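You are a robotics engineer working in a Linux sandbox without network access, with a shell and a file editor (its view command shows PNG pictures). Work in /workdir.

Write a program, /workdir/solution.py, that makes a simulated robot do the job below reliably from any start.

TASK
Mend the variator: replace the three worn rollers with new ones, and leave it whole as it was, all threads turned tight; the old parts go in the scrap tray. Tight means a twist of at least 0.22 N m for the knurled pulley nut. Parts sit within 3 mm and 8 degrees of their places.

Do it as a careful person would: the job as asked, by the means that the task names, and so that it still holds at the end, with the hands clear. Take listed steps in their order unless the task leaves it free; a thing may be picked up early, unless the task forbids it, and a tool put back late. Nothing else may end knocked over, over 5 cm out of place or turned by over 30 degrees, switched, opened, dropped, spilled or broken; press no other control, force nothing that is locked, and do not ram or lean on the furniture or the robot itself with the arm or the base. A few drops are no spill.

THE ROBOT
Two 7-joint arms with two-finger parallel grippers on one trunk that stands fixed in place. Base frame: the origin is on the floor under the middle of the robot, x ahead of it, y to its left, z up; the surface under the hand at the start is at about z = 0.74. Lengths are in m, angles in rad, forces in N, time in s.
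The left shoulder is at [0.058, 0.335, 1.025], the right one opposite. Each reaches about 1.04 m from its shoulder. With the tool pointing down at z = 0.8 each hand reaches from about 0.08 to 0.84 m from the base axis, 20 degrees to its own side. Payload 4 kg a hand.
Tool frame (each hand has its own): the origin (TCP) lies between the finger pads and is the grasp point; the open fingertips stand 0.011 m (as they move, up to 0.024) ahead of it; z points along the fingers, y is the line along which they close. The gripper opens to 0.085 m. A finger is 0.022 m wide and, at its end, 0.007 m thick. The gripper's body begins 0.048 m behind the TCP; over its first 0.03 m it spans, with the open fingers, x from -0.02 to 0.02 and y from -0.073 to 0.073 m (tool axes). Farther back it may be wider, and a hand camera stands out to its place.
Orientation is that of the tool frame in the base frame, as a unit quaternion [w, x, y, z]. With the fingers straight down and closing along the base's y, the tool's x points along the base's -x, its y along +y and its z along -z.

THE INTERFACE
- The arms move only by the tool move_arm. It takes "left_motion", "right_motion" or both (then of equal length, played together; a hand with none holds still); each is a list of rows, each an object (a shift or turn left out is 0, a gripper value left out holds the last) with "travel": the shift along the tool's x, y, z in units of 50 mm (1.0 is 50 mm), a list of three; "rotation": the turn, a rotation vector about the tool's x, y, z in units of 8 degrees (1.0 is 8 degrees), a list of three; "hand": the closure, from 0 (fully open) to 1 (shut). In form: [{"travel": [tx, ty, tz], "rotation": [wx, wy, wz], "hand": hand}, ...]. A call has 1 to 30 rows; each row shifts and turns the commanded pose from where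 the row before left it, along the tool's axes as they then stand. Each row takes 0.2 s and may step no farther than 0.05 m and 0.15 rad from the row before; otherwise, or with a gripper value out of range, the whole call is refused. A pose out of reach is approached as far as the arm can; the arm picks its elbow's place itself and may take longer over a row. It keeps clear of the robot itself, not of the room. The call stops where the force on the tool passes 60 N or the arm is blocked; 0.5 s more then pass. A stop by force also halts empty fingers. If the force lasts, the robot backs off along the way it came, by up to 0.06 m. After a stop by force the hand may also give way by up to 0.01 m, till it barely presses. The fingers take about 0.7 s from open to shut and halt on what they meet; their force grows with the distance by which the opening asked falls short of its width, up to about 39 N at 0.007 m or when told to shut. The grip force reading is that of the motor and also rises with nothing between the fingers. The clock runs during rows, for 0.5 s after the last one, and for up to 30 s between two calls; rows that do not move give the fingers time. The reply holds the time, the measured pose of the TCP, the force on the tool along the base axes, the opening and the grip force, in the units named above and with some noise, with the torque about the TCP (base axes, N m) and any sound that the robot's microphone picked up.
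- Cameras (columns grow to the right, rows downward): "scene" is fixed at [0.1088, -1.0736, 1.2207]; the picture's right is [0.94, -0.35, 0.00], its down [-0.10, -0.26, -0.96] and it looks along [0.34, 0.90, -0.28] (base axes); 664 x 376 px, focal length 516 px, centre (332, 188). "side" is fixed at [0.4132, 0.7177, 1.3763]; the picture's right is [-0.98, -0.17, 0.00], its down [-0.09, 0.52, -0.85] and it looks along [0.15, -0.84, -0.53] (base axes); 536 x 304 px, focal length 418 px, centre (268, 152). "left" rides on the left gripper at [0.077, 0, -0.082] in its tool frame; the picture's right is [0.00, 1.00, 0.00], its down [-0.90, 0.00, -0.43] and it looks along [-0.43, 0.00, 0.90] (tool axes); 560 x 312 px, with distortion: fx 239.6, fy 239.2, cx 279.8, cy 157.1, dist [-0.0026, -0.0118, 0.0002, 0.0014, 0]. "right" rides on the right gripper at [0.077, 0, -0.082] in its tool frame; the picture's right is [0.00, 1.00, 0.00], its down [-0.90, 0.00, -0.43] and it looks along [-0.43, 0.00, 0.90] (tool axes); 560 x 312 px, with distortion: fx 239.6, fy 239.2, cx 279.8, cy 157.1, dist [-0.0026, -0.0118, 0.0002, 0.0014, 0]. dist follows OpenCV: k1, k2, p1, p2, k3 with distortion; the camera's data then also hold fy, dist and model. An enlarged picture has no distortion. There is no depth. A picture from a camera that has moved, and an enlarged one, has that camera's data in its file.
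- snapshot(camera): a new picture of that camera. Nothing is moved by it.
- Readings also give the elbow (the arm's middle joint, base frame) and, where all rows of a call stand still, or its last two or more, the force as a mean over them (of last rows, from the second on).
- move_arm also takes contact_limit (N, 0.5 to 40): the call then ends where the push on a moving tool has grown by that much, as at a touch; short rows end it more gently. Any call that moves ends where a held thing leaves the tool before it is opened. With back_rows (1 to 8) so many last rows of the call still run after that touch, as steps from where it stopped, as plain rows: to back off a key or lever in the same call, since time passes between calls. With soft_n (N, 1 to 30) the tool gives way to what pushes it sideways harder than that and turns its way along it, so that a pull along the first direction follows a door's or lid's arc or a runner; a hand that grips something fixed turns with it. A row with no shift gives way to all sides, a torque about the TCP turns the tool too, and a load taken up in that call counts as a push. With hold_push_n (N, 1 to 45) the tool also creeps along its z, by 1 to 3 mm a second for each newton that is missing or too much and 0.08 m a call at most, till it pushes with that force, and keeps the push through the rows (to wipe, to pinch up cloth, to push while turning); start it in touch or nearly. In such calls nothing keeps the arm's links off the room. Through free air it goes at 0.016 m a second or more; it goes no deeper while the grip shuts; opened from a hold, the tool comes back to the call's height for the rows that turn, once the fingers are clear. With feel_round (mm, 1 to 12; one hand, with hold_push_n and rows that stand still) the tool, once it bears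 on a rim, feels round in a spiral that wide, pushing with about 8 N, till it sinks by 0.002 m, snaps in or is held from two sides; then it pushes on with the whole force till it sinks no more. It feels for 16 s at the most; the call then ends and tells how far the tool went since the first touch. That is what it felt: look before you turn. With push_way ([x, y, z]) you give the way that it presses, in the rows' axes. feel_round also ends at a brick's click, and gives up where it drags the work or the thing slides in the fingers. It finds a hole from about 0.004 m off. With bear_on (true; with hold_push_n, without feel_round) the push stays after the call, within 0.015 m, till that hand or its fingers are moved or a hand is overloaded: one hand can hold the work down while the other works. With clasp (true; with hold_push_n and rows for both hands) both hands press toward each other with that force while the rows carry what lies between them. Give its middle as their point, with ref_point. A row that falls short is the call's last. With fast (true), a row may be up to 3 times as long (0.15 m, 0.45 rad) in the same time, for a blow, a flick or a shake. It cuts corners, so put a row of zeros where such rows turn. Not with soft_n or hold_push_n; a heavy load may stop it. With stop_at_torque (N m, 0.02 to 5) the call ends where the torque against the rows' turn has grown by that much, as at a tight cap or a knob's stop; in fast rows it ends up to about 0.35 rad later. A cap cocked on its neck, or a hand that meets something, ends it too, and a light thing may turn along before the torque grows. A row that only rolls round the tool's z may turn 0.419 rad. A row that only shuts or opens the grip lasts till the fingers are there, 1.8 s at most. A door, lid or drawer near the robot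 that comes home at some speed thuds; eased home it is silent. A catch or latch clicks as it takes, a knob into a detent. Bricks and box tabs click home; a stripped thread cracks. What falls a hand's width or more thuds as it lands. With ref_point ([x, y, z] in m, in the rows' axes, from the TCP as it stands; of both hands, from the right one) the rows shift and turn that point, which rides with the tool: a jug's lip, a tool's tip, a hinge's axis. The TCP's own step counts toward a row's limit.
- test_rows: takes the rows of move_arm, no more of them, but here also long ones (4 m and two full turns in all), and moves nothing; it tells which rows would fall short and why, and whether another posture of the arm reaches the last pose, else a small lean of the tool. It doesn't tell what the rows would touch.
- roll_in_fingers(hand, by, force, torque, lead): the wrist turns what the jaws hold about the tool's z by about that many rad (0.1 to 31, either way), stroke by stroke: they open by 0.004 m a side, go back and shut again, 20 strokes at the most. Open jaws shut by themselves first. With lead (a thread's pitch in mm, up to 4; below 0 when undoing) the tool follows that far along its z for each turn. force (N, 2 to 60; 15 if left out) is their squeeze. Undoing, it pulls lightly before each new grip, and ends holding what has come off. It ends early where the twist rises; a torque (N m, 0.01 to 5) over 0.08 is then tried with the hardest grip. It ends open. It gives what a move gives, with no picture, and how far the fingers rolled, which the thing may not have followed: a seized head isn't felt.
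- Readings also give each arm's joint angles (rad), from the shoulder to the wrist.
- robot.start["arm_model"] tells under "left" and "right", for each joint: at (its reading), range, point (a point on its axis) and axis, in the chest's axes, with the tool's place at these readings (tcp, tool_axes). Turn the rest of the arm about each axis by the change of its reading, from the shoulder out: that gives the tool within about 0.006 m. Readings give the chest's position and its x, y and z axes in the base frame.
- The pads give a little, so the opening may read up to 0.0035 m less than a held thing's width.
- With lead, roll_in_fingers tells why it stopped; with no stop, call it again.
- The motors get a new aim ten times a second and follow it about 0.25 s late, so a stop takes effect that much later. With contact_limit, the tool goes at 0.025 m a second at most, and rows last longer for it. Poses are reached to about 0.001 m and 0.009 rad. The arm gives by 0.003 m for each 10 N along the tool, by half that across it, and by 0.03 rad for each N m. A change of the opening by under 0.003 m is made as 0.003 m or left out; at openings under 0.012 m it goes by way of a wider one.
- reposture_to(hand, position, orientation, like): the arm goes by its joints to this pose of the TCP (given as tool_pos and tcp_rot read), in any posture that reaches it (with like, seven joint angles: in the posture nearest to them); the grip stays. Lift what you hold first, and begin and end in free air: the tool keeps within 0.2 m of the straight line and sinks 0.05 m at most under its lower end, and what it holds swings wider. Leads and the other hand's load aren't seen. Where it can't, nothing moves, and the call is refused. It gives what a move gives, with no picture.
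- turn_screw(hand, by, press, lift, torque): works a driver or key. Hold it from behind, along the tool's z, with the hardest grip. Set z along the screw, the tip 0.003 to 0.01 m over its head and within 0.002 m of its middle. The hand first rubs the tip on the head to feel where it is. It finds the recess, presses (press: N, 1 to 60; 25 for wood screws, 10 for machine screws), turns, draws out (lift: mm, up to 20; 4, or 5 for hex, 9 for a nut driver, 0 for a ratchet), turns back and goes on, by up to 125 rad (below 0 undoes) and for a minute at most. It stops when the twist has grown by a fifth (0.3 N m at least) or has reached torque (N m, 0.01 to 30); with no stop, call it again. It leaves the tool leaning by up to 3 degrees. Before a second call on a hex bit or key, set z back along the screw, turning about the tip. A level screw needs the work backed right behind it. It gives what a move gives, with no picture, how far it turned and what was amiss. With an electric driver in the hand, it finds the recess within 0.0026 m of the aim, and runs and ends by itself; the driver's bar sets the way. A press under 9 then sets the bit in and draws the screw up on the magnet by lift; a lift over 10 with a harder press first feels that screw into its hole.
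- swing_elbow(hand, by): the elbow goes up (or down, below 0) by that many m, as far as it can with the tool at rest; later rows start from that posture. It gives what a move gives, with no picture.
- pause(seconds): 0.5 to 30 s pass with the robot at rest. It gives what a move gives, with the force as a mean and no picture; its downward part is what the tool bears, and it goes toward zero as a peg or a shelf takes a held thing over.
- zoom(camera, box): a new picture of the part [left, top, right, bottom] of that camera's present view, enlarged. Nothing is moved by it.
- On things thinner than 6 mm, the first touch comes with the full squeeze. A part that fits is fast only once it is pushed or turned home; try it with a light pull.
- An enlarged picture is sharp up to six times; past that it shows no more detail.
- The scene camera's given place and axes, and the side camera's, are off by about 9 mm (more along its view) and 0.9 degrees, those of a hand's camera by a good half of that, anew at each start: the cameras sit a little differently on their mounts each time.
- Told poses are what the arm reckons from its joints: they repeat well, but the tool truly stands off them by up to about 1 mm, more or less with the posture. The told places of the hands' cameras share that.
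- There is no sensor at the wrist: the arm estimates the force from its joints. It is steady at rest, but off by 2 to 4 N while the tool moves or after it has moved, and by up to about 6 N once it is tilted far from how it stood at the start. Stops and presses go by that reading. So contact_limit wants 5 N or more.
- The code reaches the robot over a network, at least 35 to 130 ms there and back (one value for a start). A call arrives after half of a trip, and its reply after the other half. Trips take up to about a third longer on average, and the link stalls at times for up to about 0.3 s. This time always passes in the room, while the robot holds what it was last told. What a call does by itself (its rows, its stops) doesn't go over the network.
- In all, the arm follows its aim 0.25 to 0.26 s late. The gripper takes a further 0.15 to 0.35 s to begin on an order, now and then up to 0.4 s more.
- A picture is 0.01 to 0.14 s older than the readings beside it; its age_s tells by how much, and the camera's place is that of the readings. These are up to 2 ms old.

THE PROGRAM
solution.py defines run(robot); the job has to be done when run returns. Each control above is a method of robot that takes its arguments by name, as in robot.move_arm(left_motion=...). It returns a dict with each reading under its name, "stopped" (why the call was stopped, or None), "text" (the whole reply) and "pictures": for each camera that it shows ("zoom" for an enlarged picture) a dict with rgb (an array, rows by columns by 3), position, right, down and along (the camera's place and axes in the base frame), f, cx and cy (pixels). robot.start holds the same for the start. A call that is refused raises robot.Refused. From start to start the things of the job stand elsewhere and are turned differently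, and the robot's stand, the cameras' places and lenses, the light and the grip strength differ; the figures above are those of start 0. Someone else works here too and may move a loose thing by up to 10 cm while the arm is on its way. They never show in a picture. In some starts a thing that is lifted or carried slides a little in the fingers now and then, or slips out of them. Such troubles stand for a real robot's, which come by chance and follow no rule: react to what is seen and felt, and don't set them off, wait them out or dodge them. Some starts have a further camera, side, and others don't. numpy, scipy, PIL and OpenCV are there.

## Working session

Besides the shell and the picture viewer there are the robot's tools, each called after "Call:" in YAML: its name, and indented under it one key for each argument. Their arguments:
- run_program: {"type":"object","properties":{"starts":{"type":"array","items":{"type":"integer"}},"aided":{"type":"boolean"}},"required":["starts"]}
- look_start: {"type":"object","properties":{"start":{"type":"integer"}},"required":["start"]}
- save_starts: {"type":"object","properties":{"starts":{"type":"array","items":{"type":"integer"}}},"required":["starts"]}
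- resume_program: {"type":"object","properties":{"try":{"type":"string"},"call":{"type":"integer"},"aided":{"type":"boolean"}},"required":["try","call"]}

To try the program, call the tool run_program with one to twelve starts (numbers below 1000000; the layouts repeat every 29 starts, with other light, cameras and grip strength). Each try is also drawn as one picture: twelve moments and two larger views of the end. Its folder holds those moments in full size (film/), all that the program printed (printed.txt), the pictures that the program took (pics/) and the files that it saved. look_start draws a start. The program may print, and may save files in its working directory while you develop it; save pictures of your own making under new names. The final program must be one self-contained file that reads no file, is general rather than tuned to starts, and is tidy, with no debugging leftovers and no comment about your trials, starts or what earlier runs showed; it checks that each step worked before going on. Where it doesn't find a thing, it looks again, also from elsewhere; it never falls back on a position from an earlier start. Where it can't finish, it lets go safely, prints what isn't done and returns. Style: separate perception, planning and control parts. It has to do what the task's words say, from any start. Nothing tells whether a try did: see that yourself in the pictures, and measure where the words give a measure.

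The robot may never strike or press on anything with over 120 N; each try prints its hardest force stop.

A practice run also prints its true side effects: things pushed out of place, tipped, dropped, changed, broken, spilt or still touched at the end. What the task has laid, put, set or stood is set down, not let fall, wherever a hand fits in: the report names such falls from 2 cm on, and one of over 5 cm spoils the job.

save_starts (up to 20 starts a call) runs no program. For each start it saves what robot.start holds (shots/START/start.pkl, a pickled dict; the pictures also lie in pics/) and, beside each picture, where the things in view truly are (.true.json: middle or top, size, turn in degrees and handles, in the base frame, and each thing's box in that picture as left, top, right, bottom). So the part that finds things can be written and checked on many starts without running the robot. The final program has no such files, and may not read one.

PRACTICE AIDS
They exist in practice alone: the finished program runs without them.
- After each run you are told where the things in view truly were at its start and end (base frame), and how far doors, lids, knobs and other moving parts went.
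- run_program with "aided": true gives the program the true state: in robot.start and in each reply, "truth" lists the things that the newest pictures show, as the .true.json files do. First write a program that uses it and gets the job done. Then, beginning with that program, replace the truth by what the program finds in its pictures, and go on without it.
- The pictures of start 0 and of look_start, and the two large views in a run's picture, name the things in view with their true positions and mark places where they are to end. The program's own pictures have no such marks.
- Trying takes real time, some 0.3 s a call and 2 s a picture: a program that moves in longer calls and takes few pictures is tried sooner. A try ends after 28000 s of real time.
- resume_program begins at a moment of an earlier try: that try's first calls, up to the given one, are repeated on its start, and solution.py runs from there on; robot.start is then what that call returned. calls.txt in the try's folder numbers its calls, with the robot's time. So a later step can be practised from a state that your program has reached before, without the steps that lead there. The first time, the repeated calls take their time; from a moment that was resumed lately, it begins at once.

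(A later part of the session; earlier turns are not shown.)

```bash
cd /workdir; ls; wc -l src/*; cat build.sh; cat x5.py
```

```text
__pycache__
ar.py
ba.py
ba2.py
ba3.py
build.sh
c1.py
cases.py
dv.py
e1.py
e_.py
ed.py
g1.py
g2.py
g3.py
geo.py
he0.npy
lg.sh
lib.py
m.png
m1.png
mont.py
mp.out
mp.py
p1.py
pics
runs
shots
solution.py
sp.py
src
src_bak_022
src_bak_023
start0
summ.py
t1.py
t2.py
t3.py
t4.py
t5.py
t6.py
t7.py
tp.py
v_.py
w_.py
x1.py
x2.py
x3.py
x4.py
x5.py
x6.py
   271 src/a_geom.py
   861 src/b_percep.py
   381 src/c_plan.py
   184 src/d_control.py
   603 src/e_job.py
   230 src/z_dev.py
  2530 total
#!/bin/bash
cd /workdir
out=${2:-solution.py}
{ cat src/a_geom.py; echo; cat src/b_percep.py; echo; cat src/c_plan.py; echo; echo; cat src/d_control.py; echo; cat src/e_job.py; if [ "$1" = dev ]; then echo; echo; cat src/z_dev.py; fi; } > $out
python3 -m py_compile $out
INJECT.update({"seed": 6, "most": 3, "from": 0.025, "near": 0.06, "share": 1, "nut": 0, "plate": 0.9, "new roller": 0, "worn roller": 0})
```

```bash
cd /workdir; cat src/a_geom.py; cat src/c_plan.py
```

```text
"""Mend the variator: take off nut and ramp plate, swap the worn rollers for new ones, close it up tight.

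The file has five parts: geometry, perception, planning, control and the job itself.
Lengths are in metres, angles in radians, forces in newtons.
"""
from collections import Counter
from contextlib import suppress
from dataclasses import dataclass, replace
from functools import lru_cache
from itertools import product

import cv2
import numpy as np
from scipy import ndimage
from scipy.spatial.transform import Rotation

# ======================================================================================
# Geometry: the shapes of the parts and of the hand
# ======================================================================================

BENCH_Z = 0.74

# The variator. Its frame lies in the middle of its foot, with x toward a guide post.
FOOT_HALF, FOOT_TOP = 0.070, 0.009
BOLT_AT, BOLT_R, BOLT_TOP = 0.0596, 0.0051, 0.014
RIM_R, RIM_INNER_R, RIM_BOTTOM, RIM_TOP = 0.0623, 0.0583, 0.044, 0.0597
WALL_INNER, WALL_OUTER, WALL_TOP = 0.0097, 0.0127, 0.059
BOSS_R, BOSS_TOP = 0.013, 0.074
SHAFT_R, STUD_R, STUD_TOP = 0.008, 0.005, 0.1035
POST_AT, POST_TOP = 0.055, 0.083
POST_ANGLES = np.radians([0, 120, 240])
SLOT_ANGLES = np.radians([30, 90, 150, 210, 270, 330])
SLOT_AT, SLOT_Z = 0.038, 0.0614

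# The ramp plate and the nut. Their frames lie in the middle of their undersides.
PLATE_R, PLATE_TOP = 0.0575, 0.003
SLIDE_FROM, SLIDE_TO, SLIDE_HALF, SLIDE_TOP = 0.0444, 0.058, 0.0076, 0.0053
NOTCH_FROM, NOTCH_HALF = 0.0487, 0.0068
HUB_R, BORE_R, HUB_TOP = 0.0157, 0.0085, 0.017
NUT_R, NUT_HOLE_R, NUT_TOP = 0.0168, 0.00635, 0.014
NUT_SEAT = BOSS_TOP + HUB_TOP
THREAD_PITCH, THREAD_LENGTH = 0.00125, 0.008

# A roller's frame lies in its middle, with z along its axis.
ROLLER_R, ROLLER_HALF, CORE_R = 0.0115, 0.009, 0.0073
TRAY_HALF, TRAY_TOP, TRAY_FLOOR = np.array([0.065, 0.045]), 0.028, 0.004
CRADLE_TOP = 0.010
LEAFLET_SLOPE = np.radians(57)

FULL_OPENING = 0.085
UP = np.array([0.0, 0.0, 1.0])
FINGERS_DOWN = np.diag([-1.0, 1.0, -1.0])


class Trouble(Exception):
    """A step did not work."""


class FellShort(Trouble):
    """An arm did not get to where it was sent."""


def rotation(vector):
    return cv2.Rodrigues(np.array(vector, float))[0]


def rotation_vector(matrix):
    return Rotation.from_matrix(matrix).as_rotvec()


def unit(vector):
    return vector / np.linalg.norm(vector, axis=-1, keepdims=True)


def heading(angle):
    return np.array([np.cos(angle), np.sin(angle), 0.0])


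def bearing(vector):
    return np.arctan2(vector[1], vector[0])


def wrapped(angle, period=2 * np.pi):
    return (angle + period / 2) % period - period / 2


def apart(a, b):
    """Horizontal distance."""
    return np.linalg.norm((np.asarray(a)[..., :2] - np.asarray(b)[..., :2]), axis=-1)


def attitude(yaw):
    """The tool pointing down, turned by yaw."""
    return rotation(yaw * UP) @ FINGERS_DOWN


def tilt_and_yaw(matrix):
    """Splits a tool attitude into the shortest tilt from straight down and a yaw."""
    axis = np.cross(-UP, matrix[:, 2])
    size = np.linalg.norm(axis)
    tilt = axis * (np.arctan2(size, -matrix[2, 2]) / size) if size > 1e-9 else axis
    return tilt, bearing(-(rotation(-tilt) @ matrix)[:, 0])


class Pose:
    """A place p and an attitude R."""

    def __init__(self, p=(0, 0, 0), R=None):
        self.p = np.array(p, float)
        self.R = np.eye(3) if R is None else R

    @classmethod
    def upright(cls, p, yaw=0.0):
        return cls(p, rotation(yaw * UP))

    @property
    def yaw(self):
        return bearing(self.R[:, 0])

    @property
    def tilt(self):
        """The angle of z from the vertical, either way up."""
        return np.arccos(min(1.0, abs(self.R[2, 2])))

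    def __call__(self, points):
        return np.asarray(points, float) @ self.R.T + self.p

    def __matmul__(self, other):
        return Pose(self(other.p), self.R @ other.R)

    def local(self, points):
        return (np.asarray(points, float) - self.p) @ self.R

    def inverse(self):
        return Pose(-self.p @ self.R, self.R.T)

    def shifted(self, shift):
        return Pose(self.p + shift, self.R)

    def nudged(self, step, axes=np.eye(3)):
        """Shifted by step[:3] and turned by step[3:], both taken along the given axes."""
        return Pose(self.p + axes @ step[:3], rotation(axes @ step[3:]) @ self.R)


@dataclass
class Solid:
    """A box, or with is_round a cylinder about its z."""
    pose: Pose
    half: np.ndarray
    is_round: bool = False

    @classmethod
    def box(cls, low, high):
        low, high = np.array(low, float), np.array(high, float)
        return cls(Pose((low + high) / 2), abs(high - low) / 2)

    @classmethod
    def drum(cls, radius, bottom, top):
        return cls(Pose((bottom + top) / 2 * UP), np.array([radius, radius, (top - bottom) / 2]), True)

    def at(self, frame):
        return Solid(frame @ self.pose, self.half, self.is_round)

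    def gap(self, points):
        """Distance from the surface, below zero inside."""
        q = abs(self.pose.local(points))
        if self.is_round:
            q = np.stack([np.hypot(q[:, 0], q[:, 1]), q[:, 2]], 1) - self.half[1:]
        else:
            q = q - self.half

    def corners(self, margin=0.0):
        if self.is_round:
            shape = [heading(a) + z * UP for z in (-1, 1) for a in np.arange(32) * np.pi / 16]
        else:
            shape = list(product((-1, 1), repeat=3))
        return self.pose(np.array(shape) * (self.half + margin))

    def skin(self, spacing):
        """Points spread over the surface."""
        if self.is_round:
            return self.corners()
        sides = [np.linspace(-1, 1, int(2 * h / spacing) + 2) for h in self.half]
        grid = np.array(list(product(*sides)))
        return self.pose(grid[abs(grid).max(1) > 0.999] * self.half)


def placed(solids, frame):
    return [solid.at(frame) for solid in solids]


ROLLER_SOLID = Solid.drum(ROLLER_R, -ROLLER_HALF, ROLLER_HALF)
TRAY_SOLID = Solid.box([*-TRAY_HALF, 0], [*TRAY_HALF, TRAY_TOP])
TRAY_WALLS = [Solid.box([*(s * (TRAY_HALF - 0.004) * w - TRAY_HALF * (1 - w)), 0],
                        [*(s * TRAY_HALF * w + TRAY_HALF * (1 - w)), TRAY_TOP])
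              for s in (-1, 1) for w in np.eye(2)]
PART_SOLIDS = {
    "new roller": [ROLLER_SOLID],
    "worn roller": [ROLLER_SOLID],
    "nut": [Solid.drum(NUT_R, 0, NUT_TOP)],
    "plate": [Solid.drum(PLATE_R + 0.001, 0, SLIDE_TOP), Solid.drum(HUB_R, 0, HUB_TOP)],
}
FLAT_KINDS = ("plate", "nut")
WIDTH = {"new roller": 2 * ROLLER_HALF, "worn roller": 2 * ROLLER_HALF, "nut": 2 * NUT_R, "plate": 2 * HUB_R}
SIZE = {"new roller": 0.015, "worn roller": 0.015, "nut": NUT_R, "plate": PLATE_R}
VARIATOR_SOLIDS = [
    Solid.box([-FOOT_HALF, -FOOT_HALF, 0], [FOOT_HALF, FOOT_HALF, FOOT_TOP]),
    Solid.drum(0.02, 0, RIM_BOTTOM),
    Solid.drum(RIM_R, RIM_BOTTOM, RIM_TOP),
    Solid.drum(BOSS_R, RIM_TOP, BOSS_TOP),
    Solid.drum(SHAFT_R, BOSS_TOP, STUD_TOP),
    *[Solid.drum(0.006, 0, BOLT_TOP).at(Pose([x * BOLT_AT, y * BOLT_AT, 0])) for x, y in product((-1, 1), repeat=2)],
    *[Solid.box([POST_AT - 0.005, -0.0035, RIM_TOP], [POST_AT + 0.006, 0.0035, POST_TOP]).at(Pose.upright([0, 0, 0], a))
      for a in POST_ANGLES],
]
ROBOT_SOLIDS = [
    Solid.drum(0.045, BENCH_Z, 1.6).at(Pose([-0.06, 0, 0])),
    *[solid.at(Pose([0.06, y, 0])) for y in (-0.335, 0.335)
      for solid in (Solid.drum(0.06, BENCH_Z, 0.9), Solid.drum(0.075, 0.9, 1.15))],
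]


def fingertip(opening):
    """How far the fingertips stand ahead of the TCP: the fingers swing on links."""
    return np.sqrt(0.057 ** 2 - (opening / 2 - 0.0055) ** 2) - 0.0326


def finger_solids(opening):
    """Pads, their backs, knuckles, links and palm, in the tool frame."""
    tip, y = fingertip(opening), opening / 2
    solids = [Solid.box([-0.02, -0.043, -0.08], [0.02, 0.043, -0.048])]
    for s in (-1, 1):
        solids += [Solid.box([-0.011, s * y, tip - 0.038], [0.011, s * (y + 0.0075), tip]),
                   Solid.box([-0.0075, s * (y + 0.0075), tip - 0.04], [0.0075, s * (y + 0.0135), tip - 0.005]),
                   Solid.box([-0.015, s * y, tip - 0.058], [0.015, s * (y + 0.031), tip - 0.038]),
                   Solid.box([-0.02, s * min(y, 0.02), -0.056], [0.02, s * (y + 0.018), tip - 0.058]),
                   Solid.box([-0.014, s * 0.02, -0.056], [0.014, s * min(y + 0.041, 0.075), tip - 0.058]),
                   Solid.box([-0.014, s * 0.02, -0.098], [0.014, s * max(0.068, y + 0.031), -0.056])]
    return solids


@lru_cache(maxsize=None)
def hand_points(opening):
    """Points on the whole hand, with its camera and wrist, in the tool frame."""
    rest = [Solid.box([-0.06, -0.018, -0.127], [-0.037, 0.018, -0.087]),
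            Solid.box([0.069, -0.014, -0.124], [0.104, 0.014, -0.089]),
            Solid.box([0.04, -0.045, -0.175], [0.078, 0.045, -0.145]),
            Solid.drum(0.038, -0.11, -0.08), Solid.drum(0.046, -0.2, -0.145)]
    return np.vstack([s.skin(0.007 if s.pose.p[2] > -0.03 else 0.012) for s in finger_solids(opening) + rest])


@dataclass(eq=False)
class Part:
    """A loose part: a key of PART_SOLIDS and where it is."""
    kind: str
    pose: Pose

    @property
    def solids(self):
        return placed(PART_SOLIDS[self.kind], self.pose)

    @property
    def middle(self):
        return self.solids[0].pose.p

    @property
    def points(self):
        return np.vstack([solid.corners() for solid in self.solids])


# ======================================================================================
# Planning: poses within reach and clear of everything, and the ways between them
# ======================================================================================

MOST_STRETCH = 0.726        # from the shoulder to the wrist
TWIST_MARGIN = 0.8          # kept from the ends of the last joint
ROW_TURN = 0.13
HOVER = 0.045               # how far the tool stands back from a grasp to look at it
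SIGHT = np.array([-np.sin(0.26), 0, np.cos(0.26)])      # from a hand's camera past its fingers, in tool axes
TILTS = np.radians([0, 8, 16, 24, 32, 42])
ENDS_HOLD = np.array([0.0, 1.0, 0.0])                   # the axis of a roller held by its ends, in tool axes
PLAYS = (0.012, 0.007)                                  # how much wider than a roller the fingers may come in
INWARD = 0.003                                          # how far the fingers keep off a channel's middle
SCOOP_SLOPE, SCOOP_OPENING = np.radians(35), 0.03       # of fingers that reach under the plate's rim
RIM_HOLD, DEEP_HOLD = 0.008, 0.028                      # how far they reach in from the rim, at first and then
TIP_ABOVE = {"nut": 0.003, "plate": 0.005}              # the fingertips over the underside of a gripped part


@dataclass
class Grasp:
    """Where the tool closes, how wide it comes in, the width that it closes on, and what speaks against it."""
    tool: Pose
    opening: float
    width: float
    cost: float = 0.0
    leeway: float = 0.005       # how far the width may turn out different
    propping: Pose = None       # for a scoop under the plate's rim: the tool's pose when it has raised that side

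    @property
    def hover(self):
        return self.tool.shifted(-HOVER * self.tool.R[:, 2])


def flat_grasp(part, yaw):
    """Takes the nut, or the plate by its hub, from above."""
    width = WIDTH[part.kind]
    grip = Pose((TIP_ABOVE[part.kind] + fingertip(width)) * UP, attitude(yaw - part.pose.yaw))
    return Grasp(part.pose @ grip, width + 0.013, width)


def round_axis(axis, hold, spins):
    """Tool attitudes that put hold (in tool axes) along axis. A spin of zero gives the most upright one."""
    def frame(first, second):
        second = unit(second - first * (first @ second))
        return np.stack([first, second, np.cross(first, second)], 1)

    upright = frame(axis, np.array([1e-6, 0, -1])) @ frame(hold, UP).T
    return [rotation(axis * spin) @ upright for spin in spins]


def roller_grasp(centre, matrix, width, play, offset=0.0, past=0.001):
    """Takes a roller that lies offset along the tool's x, with the fingertips that far past its middle."""
    tool = Pose(centre - matrix @ [offset, 0, fingertip(width) - past], matrix)
    return Grasp(tool, width + play, width, 80 * (0.004 - past) + 20 * abs(offset))


def by_rim(depth):
    """The pose, in the tool frame, of a plate that the fingers hold that far in from its rim, hub toward y."""
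    return Pose([0, -PLATE_TOP / 2, fingertip(PLATE_TOP) - depth + PLATE_R], np.roll(np.eye(3), 2, 0))


def standing_up(tool):
    """The poses that swing a plate, held by its rim, up on its far edge till the tool points down."""
    edge = Pose(tool(by_rim(RIM_HOLD)([PLATE_R, 0, PLATE_TOP / 2])))
    return [edge @ Pose(R=rotation(-share * tilt_and_yaw(tool.R)[0])) @ edge.inverse() @ tool
            for share in np.linspace(0, 1, 15)[1:]]


def stations(tool):
    """A pose as six numbers that can be blended: place, tilt and yaw."""
    tilt, yaw = tilt_and_yaw(tool.R)
    return np.array([*tool.p, *tilt[:2], yaw])


def blend(start, end, step):
    """The poses of the rows from one station to another."""
    change = end - start
    count = max(np.linalg.norm(change[:3]) / step, (np.linalg.norm(change[3:5]) + abs(change[5])) / ROW_TURN)
    return [Pose(s[:3], rotation([*s[3:5], 0]) @ attitude(s[5]))
            for s in np.linspace(start, end, int(count) + 2)[1:]]


def line(start, goal, step):
    """The poses of the rows straight to a goal, turning the short way."""
    start, end = stations(start), stations(goal)
    end[5] = start[5] + wrapped(end[5] - start[5])
    return blend(start, end, step)


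class Reach:
    """What one arm can reach with its elbow up."""

    def __init__(self, model, chest):
        self.shoulder, elbow, wrist, tcp = chest([*(model["point"][i] for i in (1, 3, 5)), model["tcp"]])
        self.upper, self.fore, self.hand = np.linalg.norm([elbow - self.shoulder, wrist - elbow, tcp - wrist], axis=1)

    def azimuth(self, point):
        return bearing(point - self.shoulder)

    def to_wrist(self, tool):
        return tool([0, 0, -self.hand]) - self.shoulder

    def limbs(self, tool):
        """The directions of the upper arm and the forearm."""
        wrist = self.to_wrist(tool)
        length, way = np.linalg.norm(wrist), unit(wrist)
        along = (self.upper ** 2 - self.fore ** 2 + length ** 2) / (2 * length)
        elbow = along * way + np.sqrt(max(self.upper ** 2 - along ** 2, 1e-6)) * unit(UP - way * way[2])
        return unit(elbow), unit(wrist - elbow)

    def twist(self, tool):
        """The roll of the last joint, from 0 to 2 pi between its ends."""
        return bearing(-self.limbs(tool)[1] @ tool.R) % (2 * np.pi)

    def spans(self, tool):
        """Whether the pose is in reach in some posture."""
        return 0.3 < np.linalg.norm(self.to_wrist(tool)) < MOST_STRETCH
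< truncated lines 389-429 >
...1)]
            gaps.append(solid.gap(near).min(initial=1.0))
        return min(gaps)

    def room(self, poses, opening, held=None, but=None, over_bench=0.0):
        """How near the hand and its load come to anything. The bench counts as that much higher, more for the body."""
        shape = hand_points(round(opening, 3))
        shape = np.vstack([shape, held.points]) if held else shape
        points = np.vstack([pose(shape) for pose in poses])
        lowest = (points[:, 2] - np.tile(0.008 * (shape[:, 2] < -0.02), len(poses))).min()
        return min(self.gap(points, but), lowest - self.scene.bench_z - over_bench)

    def route(self, tool, twist, goal, opening, held, step):
        """The rows' poses up, across and down to the goal, as low as is safe."""
        swing = self.reach.twist(goal) - twist + wrapped(self.reach.azimuth(goal.p) - self.reach.azimuth(tool.p))
        at_ends = min(0.006, self.room([tool, goal], opening, held) - 0.001)
        for height in self.scene.bench_z + np.arange(0.05, 0.33, 0.015):
            corners = [stations(p) for p in (tool, self.reach.raised(tool, height), self.reach.raised(goal, height), goal)]
            for before, corner, turn in zip(corners, corners[1:], (0, swing, 0)):
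                corner[5] = before[5] + turn + wrapped(corner[5] - before[5] - turn)
            legs = list(zip(corners, corners[1:]))
            if (self.room(blend(*legs[1], 0.015), opening, held, over_bench=0.022) > 0.011
                    and self.room(blend(*legs[0], 0.015) + blend(*legs[2], 0.015), opening, held) > at_ends):
                rows = [blend(*leg, step) for leg in legs if abs(leg[1] - leg[0]).max() > 1e-4]
                return [pose for leg in rows for pose in leg + leg[-1:]]
        raise Trouble("there is no clear way for the hand")

    # ---- Where to look from

    def viewpoints(self, point, distance, twists, opening, held=None, tilts=TILTS, depth=0.035, aside=0.0):
        """For each twist in turn, the least tilted pose from which the camera sees to that depth round the point."""
        for twist in twists:
            for tilt in tilts:
                matrix = self.reach.tilted(Pose(point, attitude(self.reach.facing(point, twist))), tilt, aside).R
                tool = Pose(point - matrix @ (self.eye.mount.p + distance * SIGHT), matrix)
                ray = point + np.outer(np.linspace(depth, distance, 20), -matrix @ SIGHT)
                if (self.reach.allows(tool) and self.room([tool], opening, held, over_bench=0.025) > 0.02
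                        and self.gap(ray) > 0.012):
                    yield tool
                    break

    def viewpoint(self, point, distance, twist, opening, held=None, depth=0.035, unlike=None):
        """The pose that sees the point with the twist nearest to the given one, and unlike another pose; or None."""
        twists = sorted(np.linspace(1, 2 * np.pi - 1, 11), key=lambda t: abs(t - twist))
        return next((pose for aside in (0, 0.8, -0.8, 1.6, -1.6)
                     for pose in self.viewpoints(point, distance, twists, opening, held, TILTS, depth, aside)
                     if unlike is None or np.linalg.norm((pose.R - unlike.R) @ SIGHT) > 0.25), None)

    # ---- Where to grip

    def slot_grasp(self, slot):
        """Holds a roller in its channel, a little inward, where the fingers clear the posts."""
        outward = unit((slot.p - self.scene.variator.p) * [1, 1, 0])
        for lean in np.radians([0, 2, 4, 6, 8]):
            grasps = [roller_grasp(slot.p, matrix, 2 * ROLLER_HALF, 0.005, INWARD * np.sign(matrix[:, 0] @ outward))
                      for sign in (1, -1) for matrix in round_axis(sign * slot.R[:, 2], ENDS_HOLD, (lean, -lean))]
            grasps = [grasp for grasp in grasps if self.reach.allows(grasp.tool) and self.reach.allows(grasp.hover)]
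            if grasps:
                return min(grasps, key=lambda grasp: abs(self.reach.twist(grasp.tool) - np.pi))
        raise Trouble("a channel is out of reach")

    def best_grasp(self, part, grasps, least_room):
        """The grasp that is upright and has room, if there is one."""
        best, lowest = None, np.inf
        for grasp in sorted(grasps, key=lambda grasp: grasp.tool.tilt + grasp.cost):
            cost = grasp.tool.tilt + grasp.cost
            if (cost < lowest and grasp.tool.R[2, 2] < -0.65
                    and self.reach.allows(grasp.tool) and self.reach.allows(grasp.hover)):
                room = self.room(line(grasp.hover, grasp.tool, 0.016), grasp.opening, but=part)
                cost += 60 * max(0.0, 0.008 - room) + 0.05 * abs(self.reach.twist(grasp.tool) - np.pi)
                if room > least_room and cost < lowest:
                    best, lowest = grasp, cost
        return best

    def ends_grasp(self, roller, offset=0.0):
        """Takes a lying roller by its ends, as it must be held to go into a channel."""
        grasps = [roller_grasp(roller.pose.p, matrix, 2 * ROLLER_HALF, play, offset)
                  for sign, play in product((1, -1), PLAYS)
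                  for matrix in round_axis(sign * roller.pose.R[:, 2], ENDS_HOLD, np.radians(np.arange(-35, 36, 5)))]
        return self.best_grasp(roller, grasps, 0.003)

    def side_grasp(self, part, slants):
        """Takes a roller or the nut by its round side. With no slant, the fingers come in square to its axis."""
        width = 2 * part.solids[0].half[0]
        grasps = [roller_grasp(part.middle, matrix, width, play, past=past)
                  for sign, slant in product((1, -1), np.radians(slants))
                  for matrix in round_axis(sign * part.pose.R[:, 2], rotation([0, -slant, 0])[:, 0],
                                           np.radians(np.arange(0, 360, 10))) if matrix[2, 2] < 0
                  for play, past in product(PLAYS, (0.004, 0.001, -0.002)) if past > -0.0035 * abs(np.sin(slant))]
        return self.best_grasp(part, grasps, 0.001)

    def pinch(self, roller, pasts):
        """Takes a wedged roller from above by whatever sticks out. It turns as the fingers shut."""
        grasps, width = [], 2 * ROLLER_R
        for yaw, tilt in product(np.arange(36) * np.pi / 18, TILTS[:4]):
            matrix = self.reach.tilted(Pose(roller.middle, attitude(yaw)), tilt).R
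            play = np.ptp(roller.points @ matrix[:, 1]) - width + 0.003
            grasps += [replace(roller_grasp(roller.middle, matrix, width, play, offset, past), leeway=0.007)
                       for offset, past in product(np.linspace(-0.008, 0.008, 5), pasts)]
        return self.best_grasp(roller, grasps, 0.0)

    def top_grasp(self, part, pitch=0.0):
        """Takes the nut, or the plate by its hub, along its axis or pitched from it."""
        tips = Pose(fingertip(WIDTH[part.kind]) * UP)
        lean = tips @ Pose(-0.011 * np.sin(abs(pitch)) * UP, rotation([0, pitch, 0])) @ tips.inverse()
        grasps = [flat_grasp(part, yaw) for yaw in np.arange(24) * np.pi / 12]
        return self.best_grasp(part, [replace(grasp, tool=grasp.tool @ lean) for grasp in grasps], 0.001)

    def any_grasp(self, part):
        """An upright grasp that lifts the part at all; if there is one, such that it can be laid down properly."""
        if part.kind == "plate" and part.pose.R[2, 2] < 0:
            return min(self.scoops(part), key=lambda grasp: grasp.cost, default=None)
        if part.kind in FLAT_KINDS:
            grasps = [self.top_grasp(part, pitch) for pitch in np.linspace(-0.45, 0.45, 7)]
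            grasps += [self.side_grasp(part, (-40, 40))] if part.kind == "nut" and part.pose.tilt > 0.7 else []
        else:
            grasps = [self.ends_grasp(part), self.side_grasp(part, range(-45, 46, 15))]
            if part.kind == "worn roller" or not any(grasps):
                grasps.append(self.side_grasp(part, (-90, -75, -60, 60, 75)))
            if not any(grasps):
                grasps.append(self.pinch(part, (0.003, 0.0)) or self.pinch(part, (-0.003, -0.006)))
        return min(filter(None, grasps), key=lambda grasp: grasp.tool.tilt, default=None)

    def way_up(self, tool, held):
        """The poses that lift a part just gripped, by way of getting it out from under the variator's dish."""
        lying_there = Part(held.kind, tool @ held.pose)
        outward = (lying_there.middle - self.scene.variator.p) * [1, 1, 0]
        under = RIM_R + SIZE[held.kind] + 0.008 - np.linalg.norm(outward)
        if under < 0 or self.scene.perched(lying_there):
            return [tool.shifted(0.03 * UP)]
        return [tool.shifted(rise * UP + out * unit(outward)) for rise, out in ((0.012, 0), (0.012, under), (0.03, under))]

    def scoops(self, plate):
        """Grasps of a plate that lies on its hub: a fingertip goes under the rim and props it up on its far side."""
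        bench_z, normal = self.scene.bench_z, plate.pose.R[:, 2]
        between_slides = bearing(-plate.pose.R[:, 0]) + np.add.outer(POST_ANGLES, np.radians([30, 45, 60, 75, 90]))
        for angle, roll in product(between_slides.flat, (1, -1)):
            ahead, (along, _, across) = heading(angle), (rotation(angle * UP) @ rotation([0, SCOOP_SLOPE, 0])).T
            matrix = np.stack([np.cross(roll * across, along), roll * across, along], 1)
            tip = plate.middle - (PLATE_R - 0.01) * ahead + (PLATE_R * (normal @ ahead) / normal[2] - 0.005) * UP
            low = Pose(tip + SCOOP_OPENING / 2 * across - fingertip(SCOOP_OPENING) * along, matrix)
            edge = np.array([*plate.middle[:2], bench_z + 0.002]) + (PLATE_R + 0.006) * ahead
            propping = Pose(edge - matrix @ by_rim(RIM_HOLD)([PLATE_R, 0, PLATE_TOP / 2]), matrix)
            grasp = Grasp(low, SCOOP_OPENING, PLATE_TOP, leeway=0.002, propping=propping)
            poses = [grasp.hover, low, propping, standing_up(propping)[-1]]
            if tip[2] > bench_z + 0.008 and all(map(self.reach.spans, poses)):
                room = self.room(poses, SCOOP_OPENING, but=plate, over_bench=-0.02)
                aside = abs(wrapped(angle - self.reach.azimuth(low.p)))
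                if room > 0.002:
                    yield replace(grasp, cost=60 * max(0.0, 0.015 - room) + 0.3 * aside
                                  + (not all(map(self.reach.allows, poses))))

    # ---- Where to put down

    def resting(self, held, point, tool, opening):
        """Tool poses that rest the held part on the point, the most upright and least turned first."""
        if held.kind in FLAT_KINDS:
            flat = rotation((tool @ held.pose).yaw * UP) @ held.pose.R.T
            tilt = tilt_and_yaw(flat)[0]
            matrices = [rotation(turn * UP) @ rotation(-tilt * share) @ flat for turn in np.arange(12) * np.pi / 6
                        for share in ((0, 0.3, 0.6) if held.pose.tilt > 0.3 else (0,))]
        else:
            matrices = [matrix for yaw in np.arange(16) * np.pi / 8
                        for matrix in round_axis(heading(yaw), held.pose.R[:, 2], np.radians(np.arange(-28, 29, 7)))]
            if abs(held.pose.R[2, 2]) > 0.2:
                matrices += [self.reach.tilted(Pose(point, attitude(yaw)), tilt).R
                             for yaw, tilt in product(np.arange(12) * np.pi / 6, TILTS[:5:2])]
        shape = np.vstack([held.points, *(pad.corners(0.001) for pad in finger_solids(opening)[1::6])])
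        poses = [Pose([*(point - matrix @ held.middle)[:2], point[2] - (shape @ matrix[2]).min()], matrix)
                 for matrix in matrices if matrix[2, 2] < -0.6]
        poses = [pose for pose in poses if self.reach.allows(pose) and self.reach.allows(pose.shifted(0.03 * UP))]
        weight = {"nut": 1.5, "plate": 1.5, "new roller": -1.5, "worn roller": -0.3}[held.kind]
        return sorted(poses, key=lambda pose: pose.tilt + 0.04 * abs(self.reach.twist(pose) - self.reach.twist(tool))
                      + 0.06 * abs(self.reach.twist(pose) - np.pi) + weight * (pose @ held.pose).tilt)

    def free_points(self, kind, tool, taker):
        """Points of bare bench with room for a part, where the taker's arm can pick it up; the handiest first."""
        scene = self.scene
        radius = PLATE_R if kind == "plate" else NUT_R
        points = scene.cells[::4, ::4].reshape(-1, 3) * [1, 1, 0] + scene.bench_z * UP
        free = scene.distance_map(~scene.bare)(points) - radius
        points, free = points[free > 0.012], free[free > 0.012]
        for solid in scene.solids():
            free = np.minimum(free, solid.gap(points + 0.01 * UP) - radius - 0.015)
        for point in scene.shunned:
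            free = np.minimum(free, apart(points, point) - radius - 0.02)
        stretch = apart(points, taker.shoulder)
        cost = (apart(points, scene.variator.p) + 0.3 * apart(points, tool.p) + 6 * np.maximum(0.045 - free, 0)
                + 3 * np.maximum(abs(stretch - 0.56) - 0.08, 0))
        return [points[i] for i in np.argsort(cost)[:400] if free[i] > 0 and abs(stretch[i] - 0.55) < 0.14]

    def free_spot(self, held, tool, opening, taker):
        """The tool pose that sets the held part down on bare bench."""
        for point in self.free_points(held.kind, tool, taker):
            for pose in self.resting(held, point, tool, opening)[:12]:
                if self.room([pose], opening, over_bench=-0.002) > 0.002:
                    return pose
        raise Trouble(f"there is no free spot for the {held.kind}")

    def laying_spot(self, held, tool):
        """Where a plate that is held by its rim can be laid with its hub up, and the scoop to run backward for it."""
        spots = [(grasp.cost + 0.01 * rank, point, grasp)
                 for rank, point in enumerate(self.free_points("plate", tool, self.reach)[:120:4])
                 for grasp in self.scoops(Part("plate", Pose(point + HUB_TOP * UP, FINGERS_DOWN)))
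                 if grasp.cost < 1 and (grasp.tool @ held.pose).R[2, 2] > 0]
        if not spots:
            raise Trouble("there is no free spot for the plate")
        return min(spots, key=lambda spot: spot[0])[1:]

    def tray_spot(self, held, tool, opening):
        """The tool pose that lays the held roller in the tray, clear of its walls and of the others."""
        tray, best, lowest = self.scene.tray, None, np.inf
        for x, y in product(np.linspace(-0.042, 0.042, 7), np.linspace(-0.02, 0.02, 3)):
            point = tray([x, y, TRAY_FLOOR])
            for pose in self.resting(held, point, tool, opening)[:8]:
                if pose.tilt < lowest:
                    room = self.room(line(pose.shifted(0.03 * UP), pose, 0.016), opening, held)
                    cost = (pose.tilt + 150 * max(0.0, 0.004 - room) + 0.5 * apart(point, tool.p)
                            + sum(apart(point, place) < 0.02 for place in self.scene.shunned))
                    if room > 0.001 and cost < lowest:
                        best, lowest = pose, cost
        if best is None:
            raise Trouble("the tray is out of reach")
        return best
```

```bash
cd /workdir; sed -n 112,165p src/c_plan.py; cat src/d_control.py
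```

```text
        """The roll of the last joint, from 0 to 2 pi between its ends."""
        return bearing(-self.limbs(tool)[1] @ tool.R) % (2 * np.pi)

    def spans(self, tool):
        """Whether the pose is in reach in some posture."""
        return 0.3 < np.linalg.norm(self.to_wrist(tool)) < MOST_STRETCH

    def allows(self, tool):
        """Whether the pose is in reach in the usual posture."""
        if not self.spans(tool):
            return False
        upper, fore = self.limbs(tool)
        bend = np.cross(fore, tool.R[:, 2])
        return (fore @ tool.R[:, 2] > -0.35 and bend @ unit(np.cross(upper, fore)) > 0.2
                and abs(self.twist(tool) - np.pi) < np.pi - TWIST_MARGIN)

    def tilted(self, tool, angle, aside=0.0):
        """The tool turned about its TCP to point away from the shoulder, or that far aside from there."""
        return Pose(tool.p, rotation(angle * heading(self.azimuth(tool.p) + aside - np.pi / 2)) @ tool.R)

    def raised(self, tool, height):
        """The tool lifted to the height, and tilted as far as it takes to stay in reach."""
        tool = Pose([*tool.p[:2], max(height, tool.p[2])], tool.R)
        for _ in range(30):
            if np.linalg.norm(self.to_wrist(tool)) < MOST_STRETCH + 0.002:
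                break
            tool = self.tilted(tool, 0.02)
        return tool

    def facing(self, point, twist=np.pi):
        """The yaw that gives a hanging tool this twist at the point."""
        return self.azimuth(point) + twist


class Planner:
    """Chooses poses and routes for one arm in the scene."""

    def __init__(self, scene, reach, eye):
        self.scene, self.reach, self.eye = scene, reach, eye

    def gap(self, points, but=None):
        """How near the points come to anything that stands on the bench."""
        scene = self.scene
        over_cradles = np.hypot(scene.to_cradles(points), np.maximum(points[:, 2] - scene.bench_z - CRADLE_TOP, 0))
        gaps = [0.05, over_cradles.min()]
        for solid in scene.solids(but) + ROBOT_SOLIDS:
            near = points[(abs(points - solid.pose.p) < np.linalg.norm(solid.half) + 0.05).all(1)]
            gaps.append(solid.gap(near).min(initial=1.0))
        return min(gaps)

    def room(self, poses, opening, held=None, but=None, over_bench=0.0):
        """How near the hand and its load come to anything. The bench counts as that much higher, more for the body."""
        shape = hand_points(round(opening, 3))
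        shape = np.vstack([shape, held.points]) if held else shape
# ======================================================================================
# Control: moving, gripping and looking with one hand
# ======================================================================================

BRISK, LADEN, CAREFUL, CREEP = 0.04, 0.025, 0.008, 0.0015       # lengths of a row
TOUCH, TUG = 7.0, 18.0
FREE_AIR = BENCH_Z + 0.28
USUAL_POSTURE = [0.0, 0.35, -0.4, 1.45, 0.15, 1.45]              # all joints but the last


def row(shift=(0, 0, 0), turn=(0, 0, 0)):
    """A row for move_arm, from metres and radians in tool axes."""
    return {"travel": np.divide(shift, 0.05).tolist(), "rotation": np.divide(turn, np.radians(8)).tolist()}


class Hand:
    """One arm with its gripper and its camera. held is the part in the fingers, placed in the tool frame."""

    def __init__(self, robot, side, scene):
        self.robot, self.side, self.readings = robot, side, robot.start
        model = robot.start["arm_model"][side]
        self.roll_sense = np.sign(np.dot(model["axis"][6], model["tool_axes"][2]))
        self.eye = Eye(robot.start["pictures"][side], self.told)
        self.reach = Reach(model, Pose(robot.start["chest position"], np.array(robot.start["chest axes"]).T))
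        self.plan = Planner(scene, self.reach, self.eye)
        self.held = None
        self.least_width = 0.0          # fingers that shut further than this have lost their load
        self.lost_at = None

    @property
    def told(self):
        w, x, y, z = self.readings[self.side + "_tcp_rot"]
        return Pose(self.readings[self.side + "_tool_pos"], Rotation.from_quat([x, y, z, w]).as_matrix())

    @property
    def tool(self):
        return self.told @ self.eye.fingers

    @property
    def opening(self):
        return self.readings[self.side + "_grip_width"]

    @property
    def joints(self):
        return self.readings[self.side + "_joint angles"]

    @property
    def twist(self):
        return np.pi - self.roll_sense * self.joints[6]

    def send(self, rows, **options):
        """One call to the arm. Gives the reason if it was stopped."""
        self.readings = self.robot.move_arm(**{self.side + "_motion": rows}, **options)
        stopped = self.readings["stopped"]
        if self.held and stopped:
            self.readings = self.robot.pause(seconds=0.5)
        if self.held and self.opening < self.least_width:
            kind, self.lost_at = self.held.kind, self.tool.p
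            self.open(WIDTH[kind] + 0.005)
            raise Trouble(f"the {kind} slipped out of the fingers")
        return stopped

    def play(self, poses, **options):
        """Runs through the poses. Tells whether a touch that was asked for ended the move."""
        for first in range(0, len(poses), 30):
            chunk = poses[first:first + 30]
            for _ in range(2):
                told = [self.told] + [pose @ self.eye.fingers.inverse() for pose in chunk]
                steps = [before.inverse() @ pose for before, pose in zip(told, told[1:])]
                stopped = self.send([row(step.p, rotation_vector(step.R)) for step in steps], **options)
                miss = self.tool.inverse() @ chunk[-1]
                if "contact_limit" in options and (stopped or np.linalg.norm(miss.p) > 0.005):
                    return True
                there = np.linalg.norm(miss.p) < 0.005 and np.linalg.norm(rotation_vector(miss.R)) < 0.02
                if stopped or there or np.linalg.norm(miss.p) > 0.02:
                    break
                chunk = line(self.tool, chunk[-1], CAREFUL)
            if stopped or not there:
                raise FellShort(f"the {self.side} arm did not get there ({stopped or 'out of reach'})")
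        return False

    def travel(self, goal):
        """Goes to the goal over everything that is in the way."""
        self.play(self.plan.route(self.tool, self.twist, goal, self.opening, self.held, LADEN if self.held else BRISK))

    def swing_over(self, goal):
        """Rises and goes by the joints to free air over the goal, in the posture nearest to the usual one."""
        with suppress(FellShort):
            self.slide(self.reach.raised(self.tool, FREE_AIR), LADEN)
        told = self.reach.raised(goal, FREE_AIR) @ self.eye.fingers.inverse()
        self.readings = self.robot.reposture_to(
            hand=self.side, position=told.p.tolist(),
            orientation=np.roll(Rotation.from_matrix(told.R).as_quat(), 1).tolist(),
            like=[*USUAL_POSTURE, float(self.roll_sense * (np.pi - self.reach.twist(told)))])

    def straighten(self):
        """Brings the arm into its usual posture, with the elbow up, if it has left it."""
        if abs(self.joints[0]) > 1.6 or abs(self.twist - self.reach.twist(self.tool)) > 0.5:
            outward = (self.tool.p - self.reach.shoulder) * [1, 1, 0]
            point = self.tool.p + (np.clip(np.linalg.norm(outward), 0.42, 0.62) * unit(outward) - outward)
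            self.swing_over(Pose(point, attitude(self.reach.facing(point))))

    def slide(self, goal, step=CAREFUL):
        self.play(line(self.tool, goal, step) + [goal])

    def back_off(self, distance=HOVER):
        self.slide(self.tool.shifted(-distance * self.tool.R[:, 2]))

    def arrive(self, goal, within=0.0005):
        """Comes down on the goal exactly. The joints stick, so a correction takes a new run-up."""
        behind = goal.shifted(-0.006 * goal.R[:, 2])
        for _ in range(2):
            self.play(line(self.tool, behind, CAREFUL) + [behind] + line(behind, goal, 0.003))
            if np.linalg.norm(goal.local(self.tool.p)[:2]) < within:
                break

    def touch(self, goal, step=CREEP, force=TOUCH):
        """Creeps toward the goal till it is there or bears on something. A first stop is tried once more."""
        way = unit(goal.p - self.tool.p)
        for _ in range(4):
            before = self.tool
            rest = before.shifted(way * ((goal.p - before.p) @ way))
            if not self.play(line(before, rest, step), contact_limit=force):
                return False
            if np.linalg.norm(self.tool.p - before.p) < 0.001:
                break
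        return True

    def feel_in(self):
        """Presses the held part on the edge that it has landed on, and circles till it sinks."""
        self.send([row()] * 3, hold_push_n=8, feel_round=4)

    def pull(self):
        """Pulls lightly and steadily on the held part. Tells whether it gives."""
        before = self.tool
        self.send([row()] * 8, hold_push_n=6, push_way=[0, 0, -1])
        return before.local(self.tool.p)[2] < -0.004

    def press_and_turn(self, angle):
        self.send([row(turn=np.sign(angle) * 0.01 * UP)] * round(abs(angle) / 0.01), hold_push_n=6, soft_n=5)

    def open(self, opening):
        self.held = None
        if abs(opening - self.opening) > 0.001:
            self.send([{"hand": max(0.0, 1 - opening / FULL_OPENING)}, {}])

    def let_go(self):
        """Lowers the held part onto whatever is below, and leaves it there."""
        self.touch(Pose([*self.tool.p[:2], BENCH_Z], self.tool.R), 0.004)
        self.open(self.opening + 0.009)
        self.back_off()

    def close_in(self, grasp, part):
        """Goes down round the part and grips it."""
        self.arrive(grasp.tool @ Pose(-0.025 * UP))
        self.touch(grasp.tool, 0.003)
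        if np.linalg.norm(self.tool.p - grasp.tool.p) > 0.003:
            raise Trouble(f"the fingers met something over the {part.kind}")
        self.grip(part, grasp)

    def grip(self, part, grasp):
        """Shuts the fingers on the part, which must have the grasp's width."""
        self.send([{"hand": 1.0}, {}, {}])
        if abs(self.opening - grasp.width) > grasp.leeway:
            self.open(max(grasp.opening, self.opening + 0.004))
            raise Trouble(f"the fingers missed the {part.kind}")
        self.held = Part(part.kind, self.tool.inverse() @ part.pose)
        self.least_width = 0.75 * min(self.opening, WIDTH[part.kind]) - 0.002

    def spin(self, angle, torque):
        """Turns the nut on its thread with the fingers. Gives the reason if it ended early."""
        self.readings = self.robot.roll_in_fingers(hand=self.side, by=angle, force=25, torque=torque,
                                                   lead=float(np.sign(angle) * THREAD_PITCH * 1000))
        return self.readings["stopped"] or ""

    def look(self, point=None, radius=None, at_load=False):
        """A view of everything, or an enlarged one of the ball round a point."""
        box = [0, 0, *self.eye.size.tolist()] if point is None else self.eye.box_round(self.tool, point, radius)
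        self.readings = {**self.readings, **self.robot.zoom(camera=self.side, box=box)}
        view = View(self.readings["pictures"]["zoom"], self.eye, self.told.p, self.opening)
        if self.held and not at_load:
            view.hide(placed(self.held.solids, view.tool), 0.004)
        return view
```

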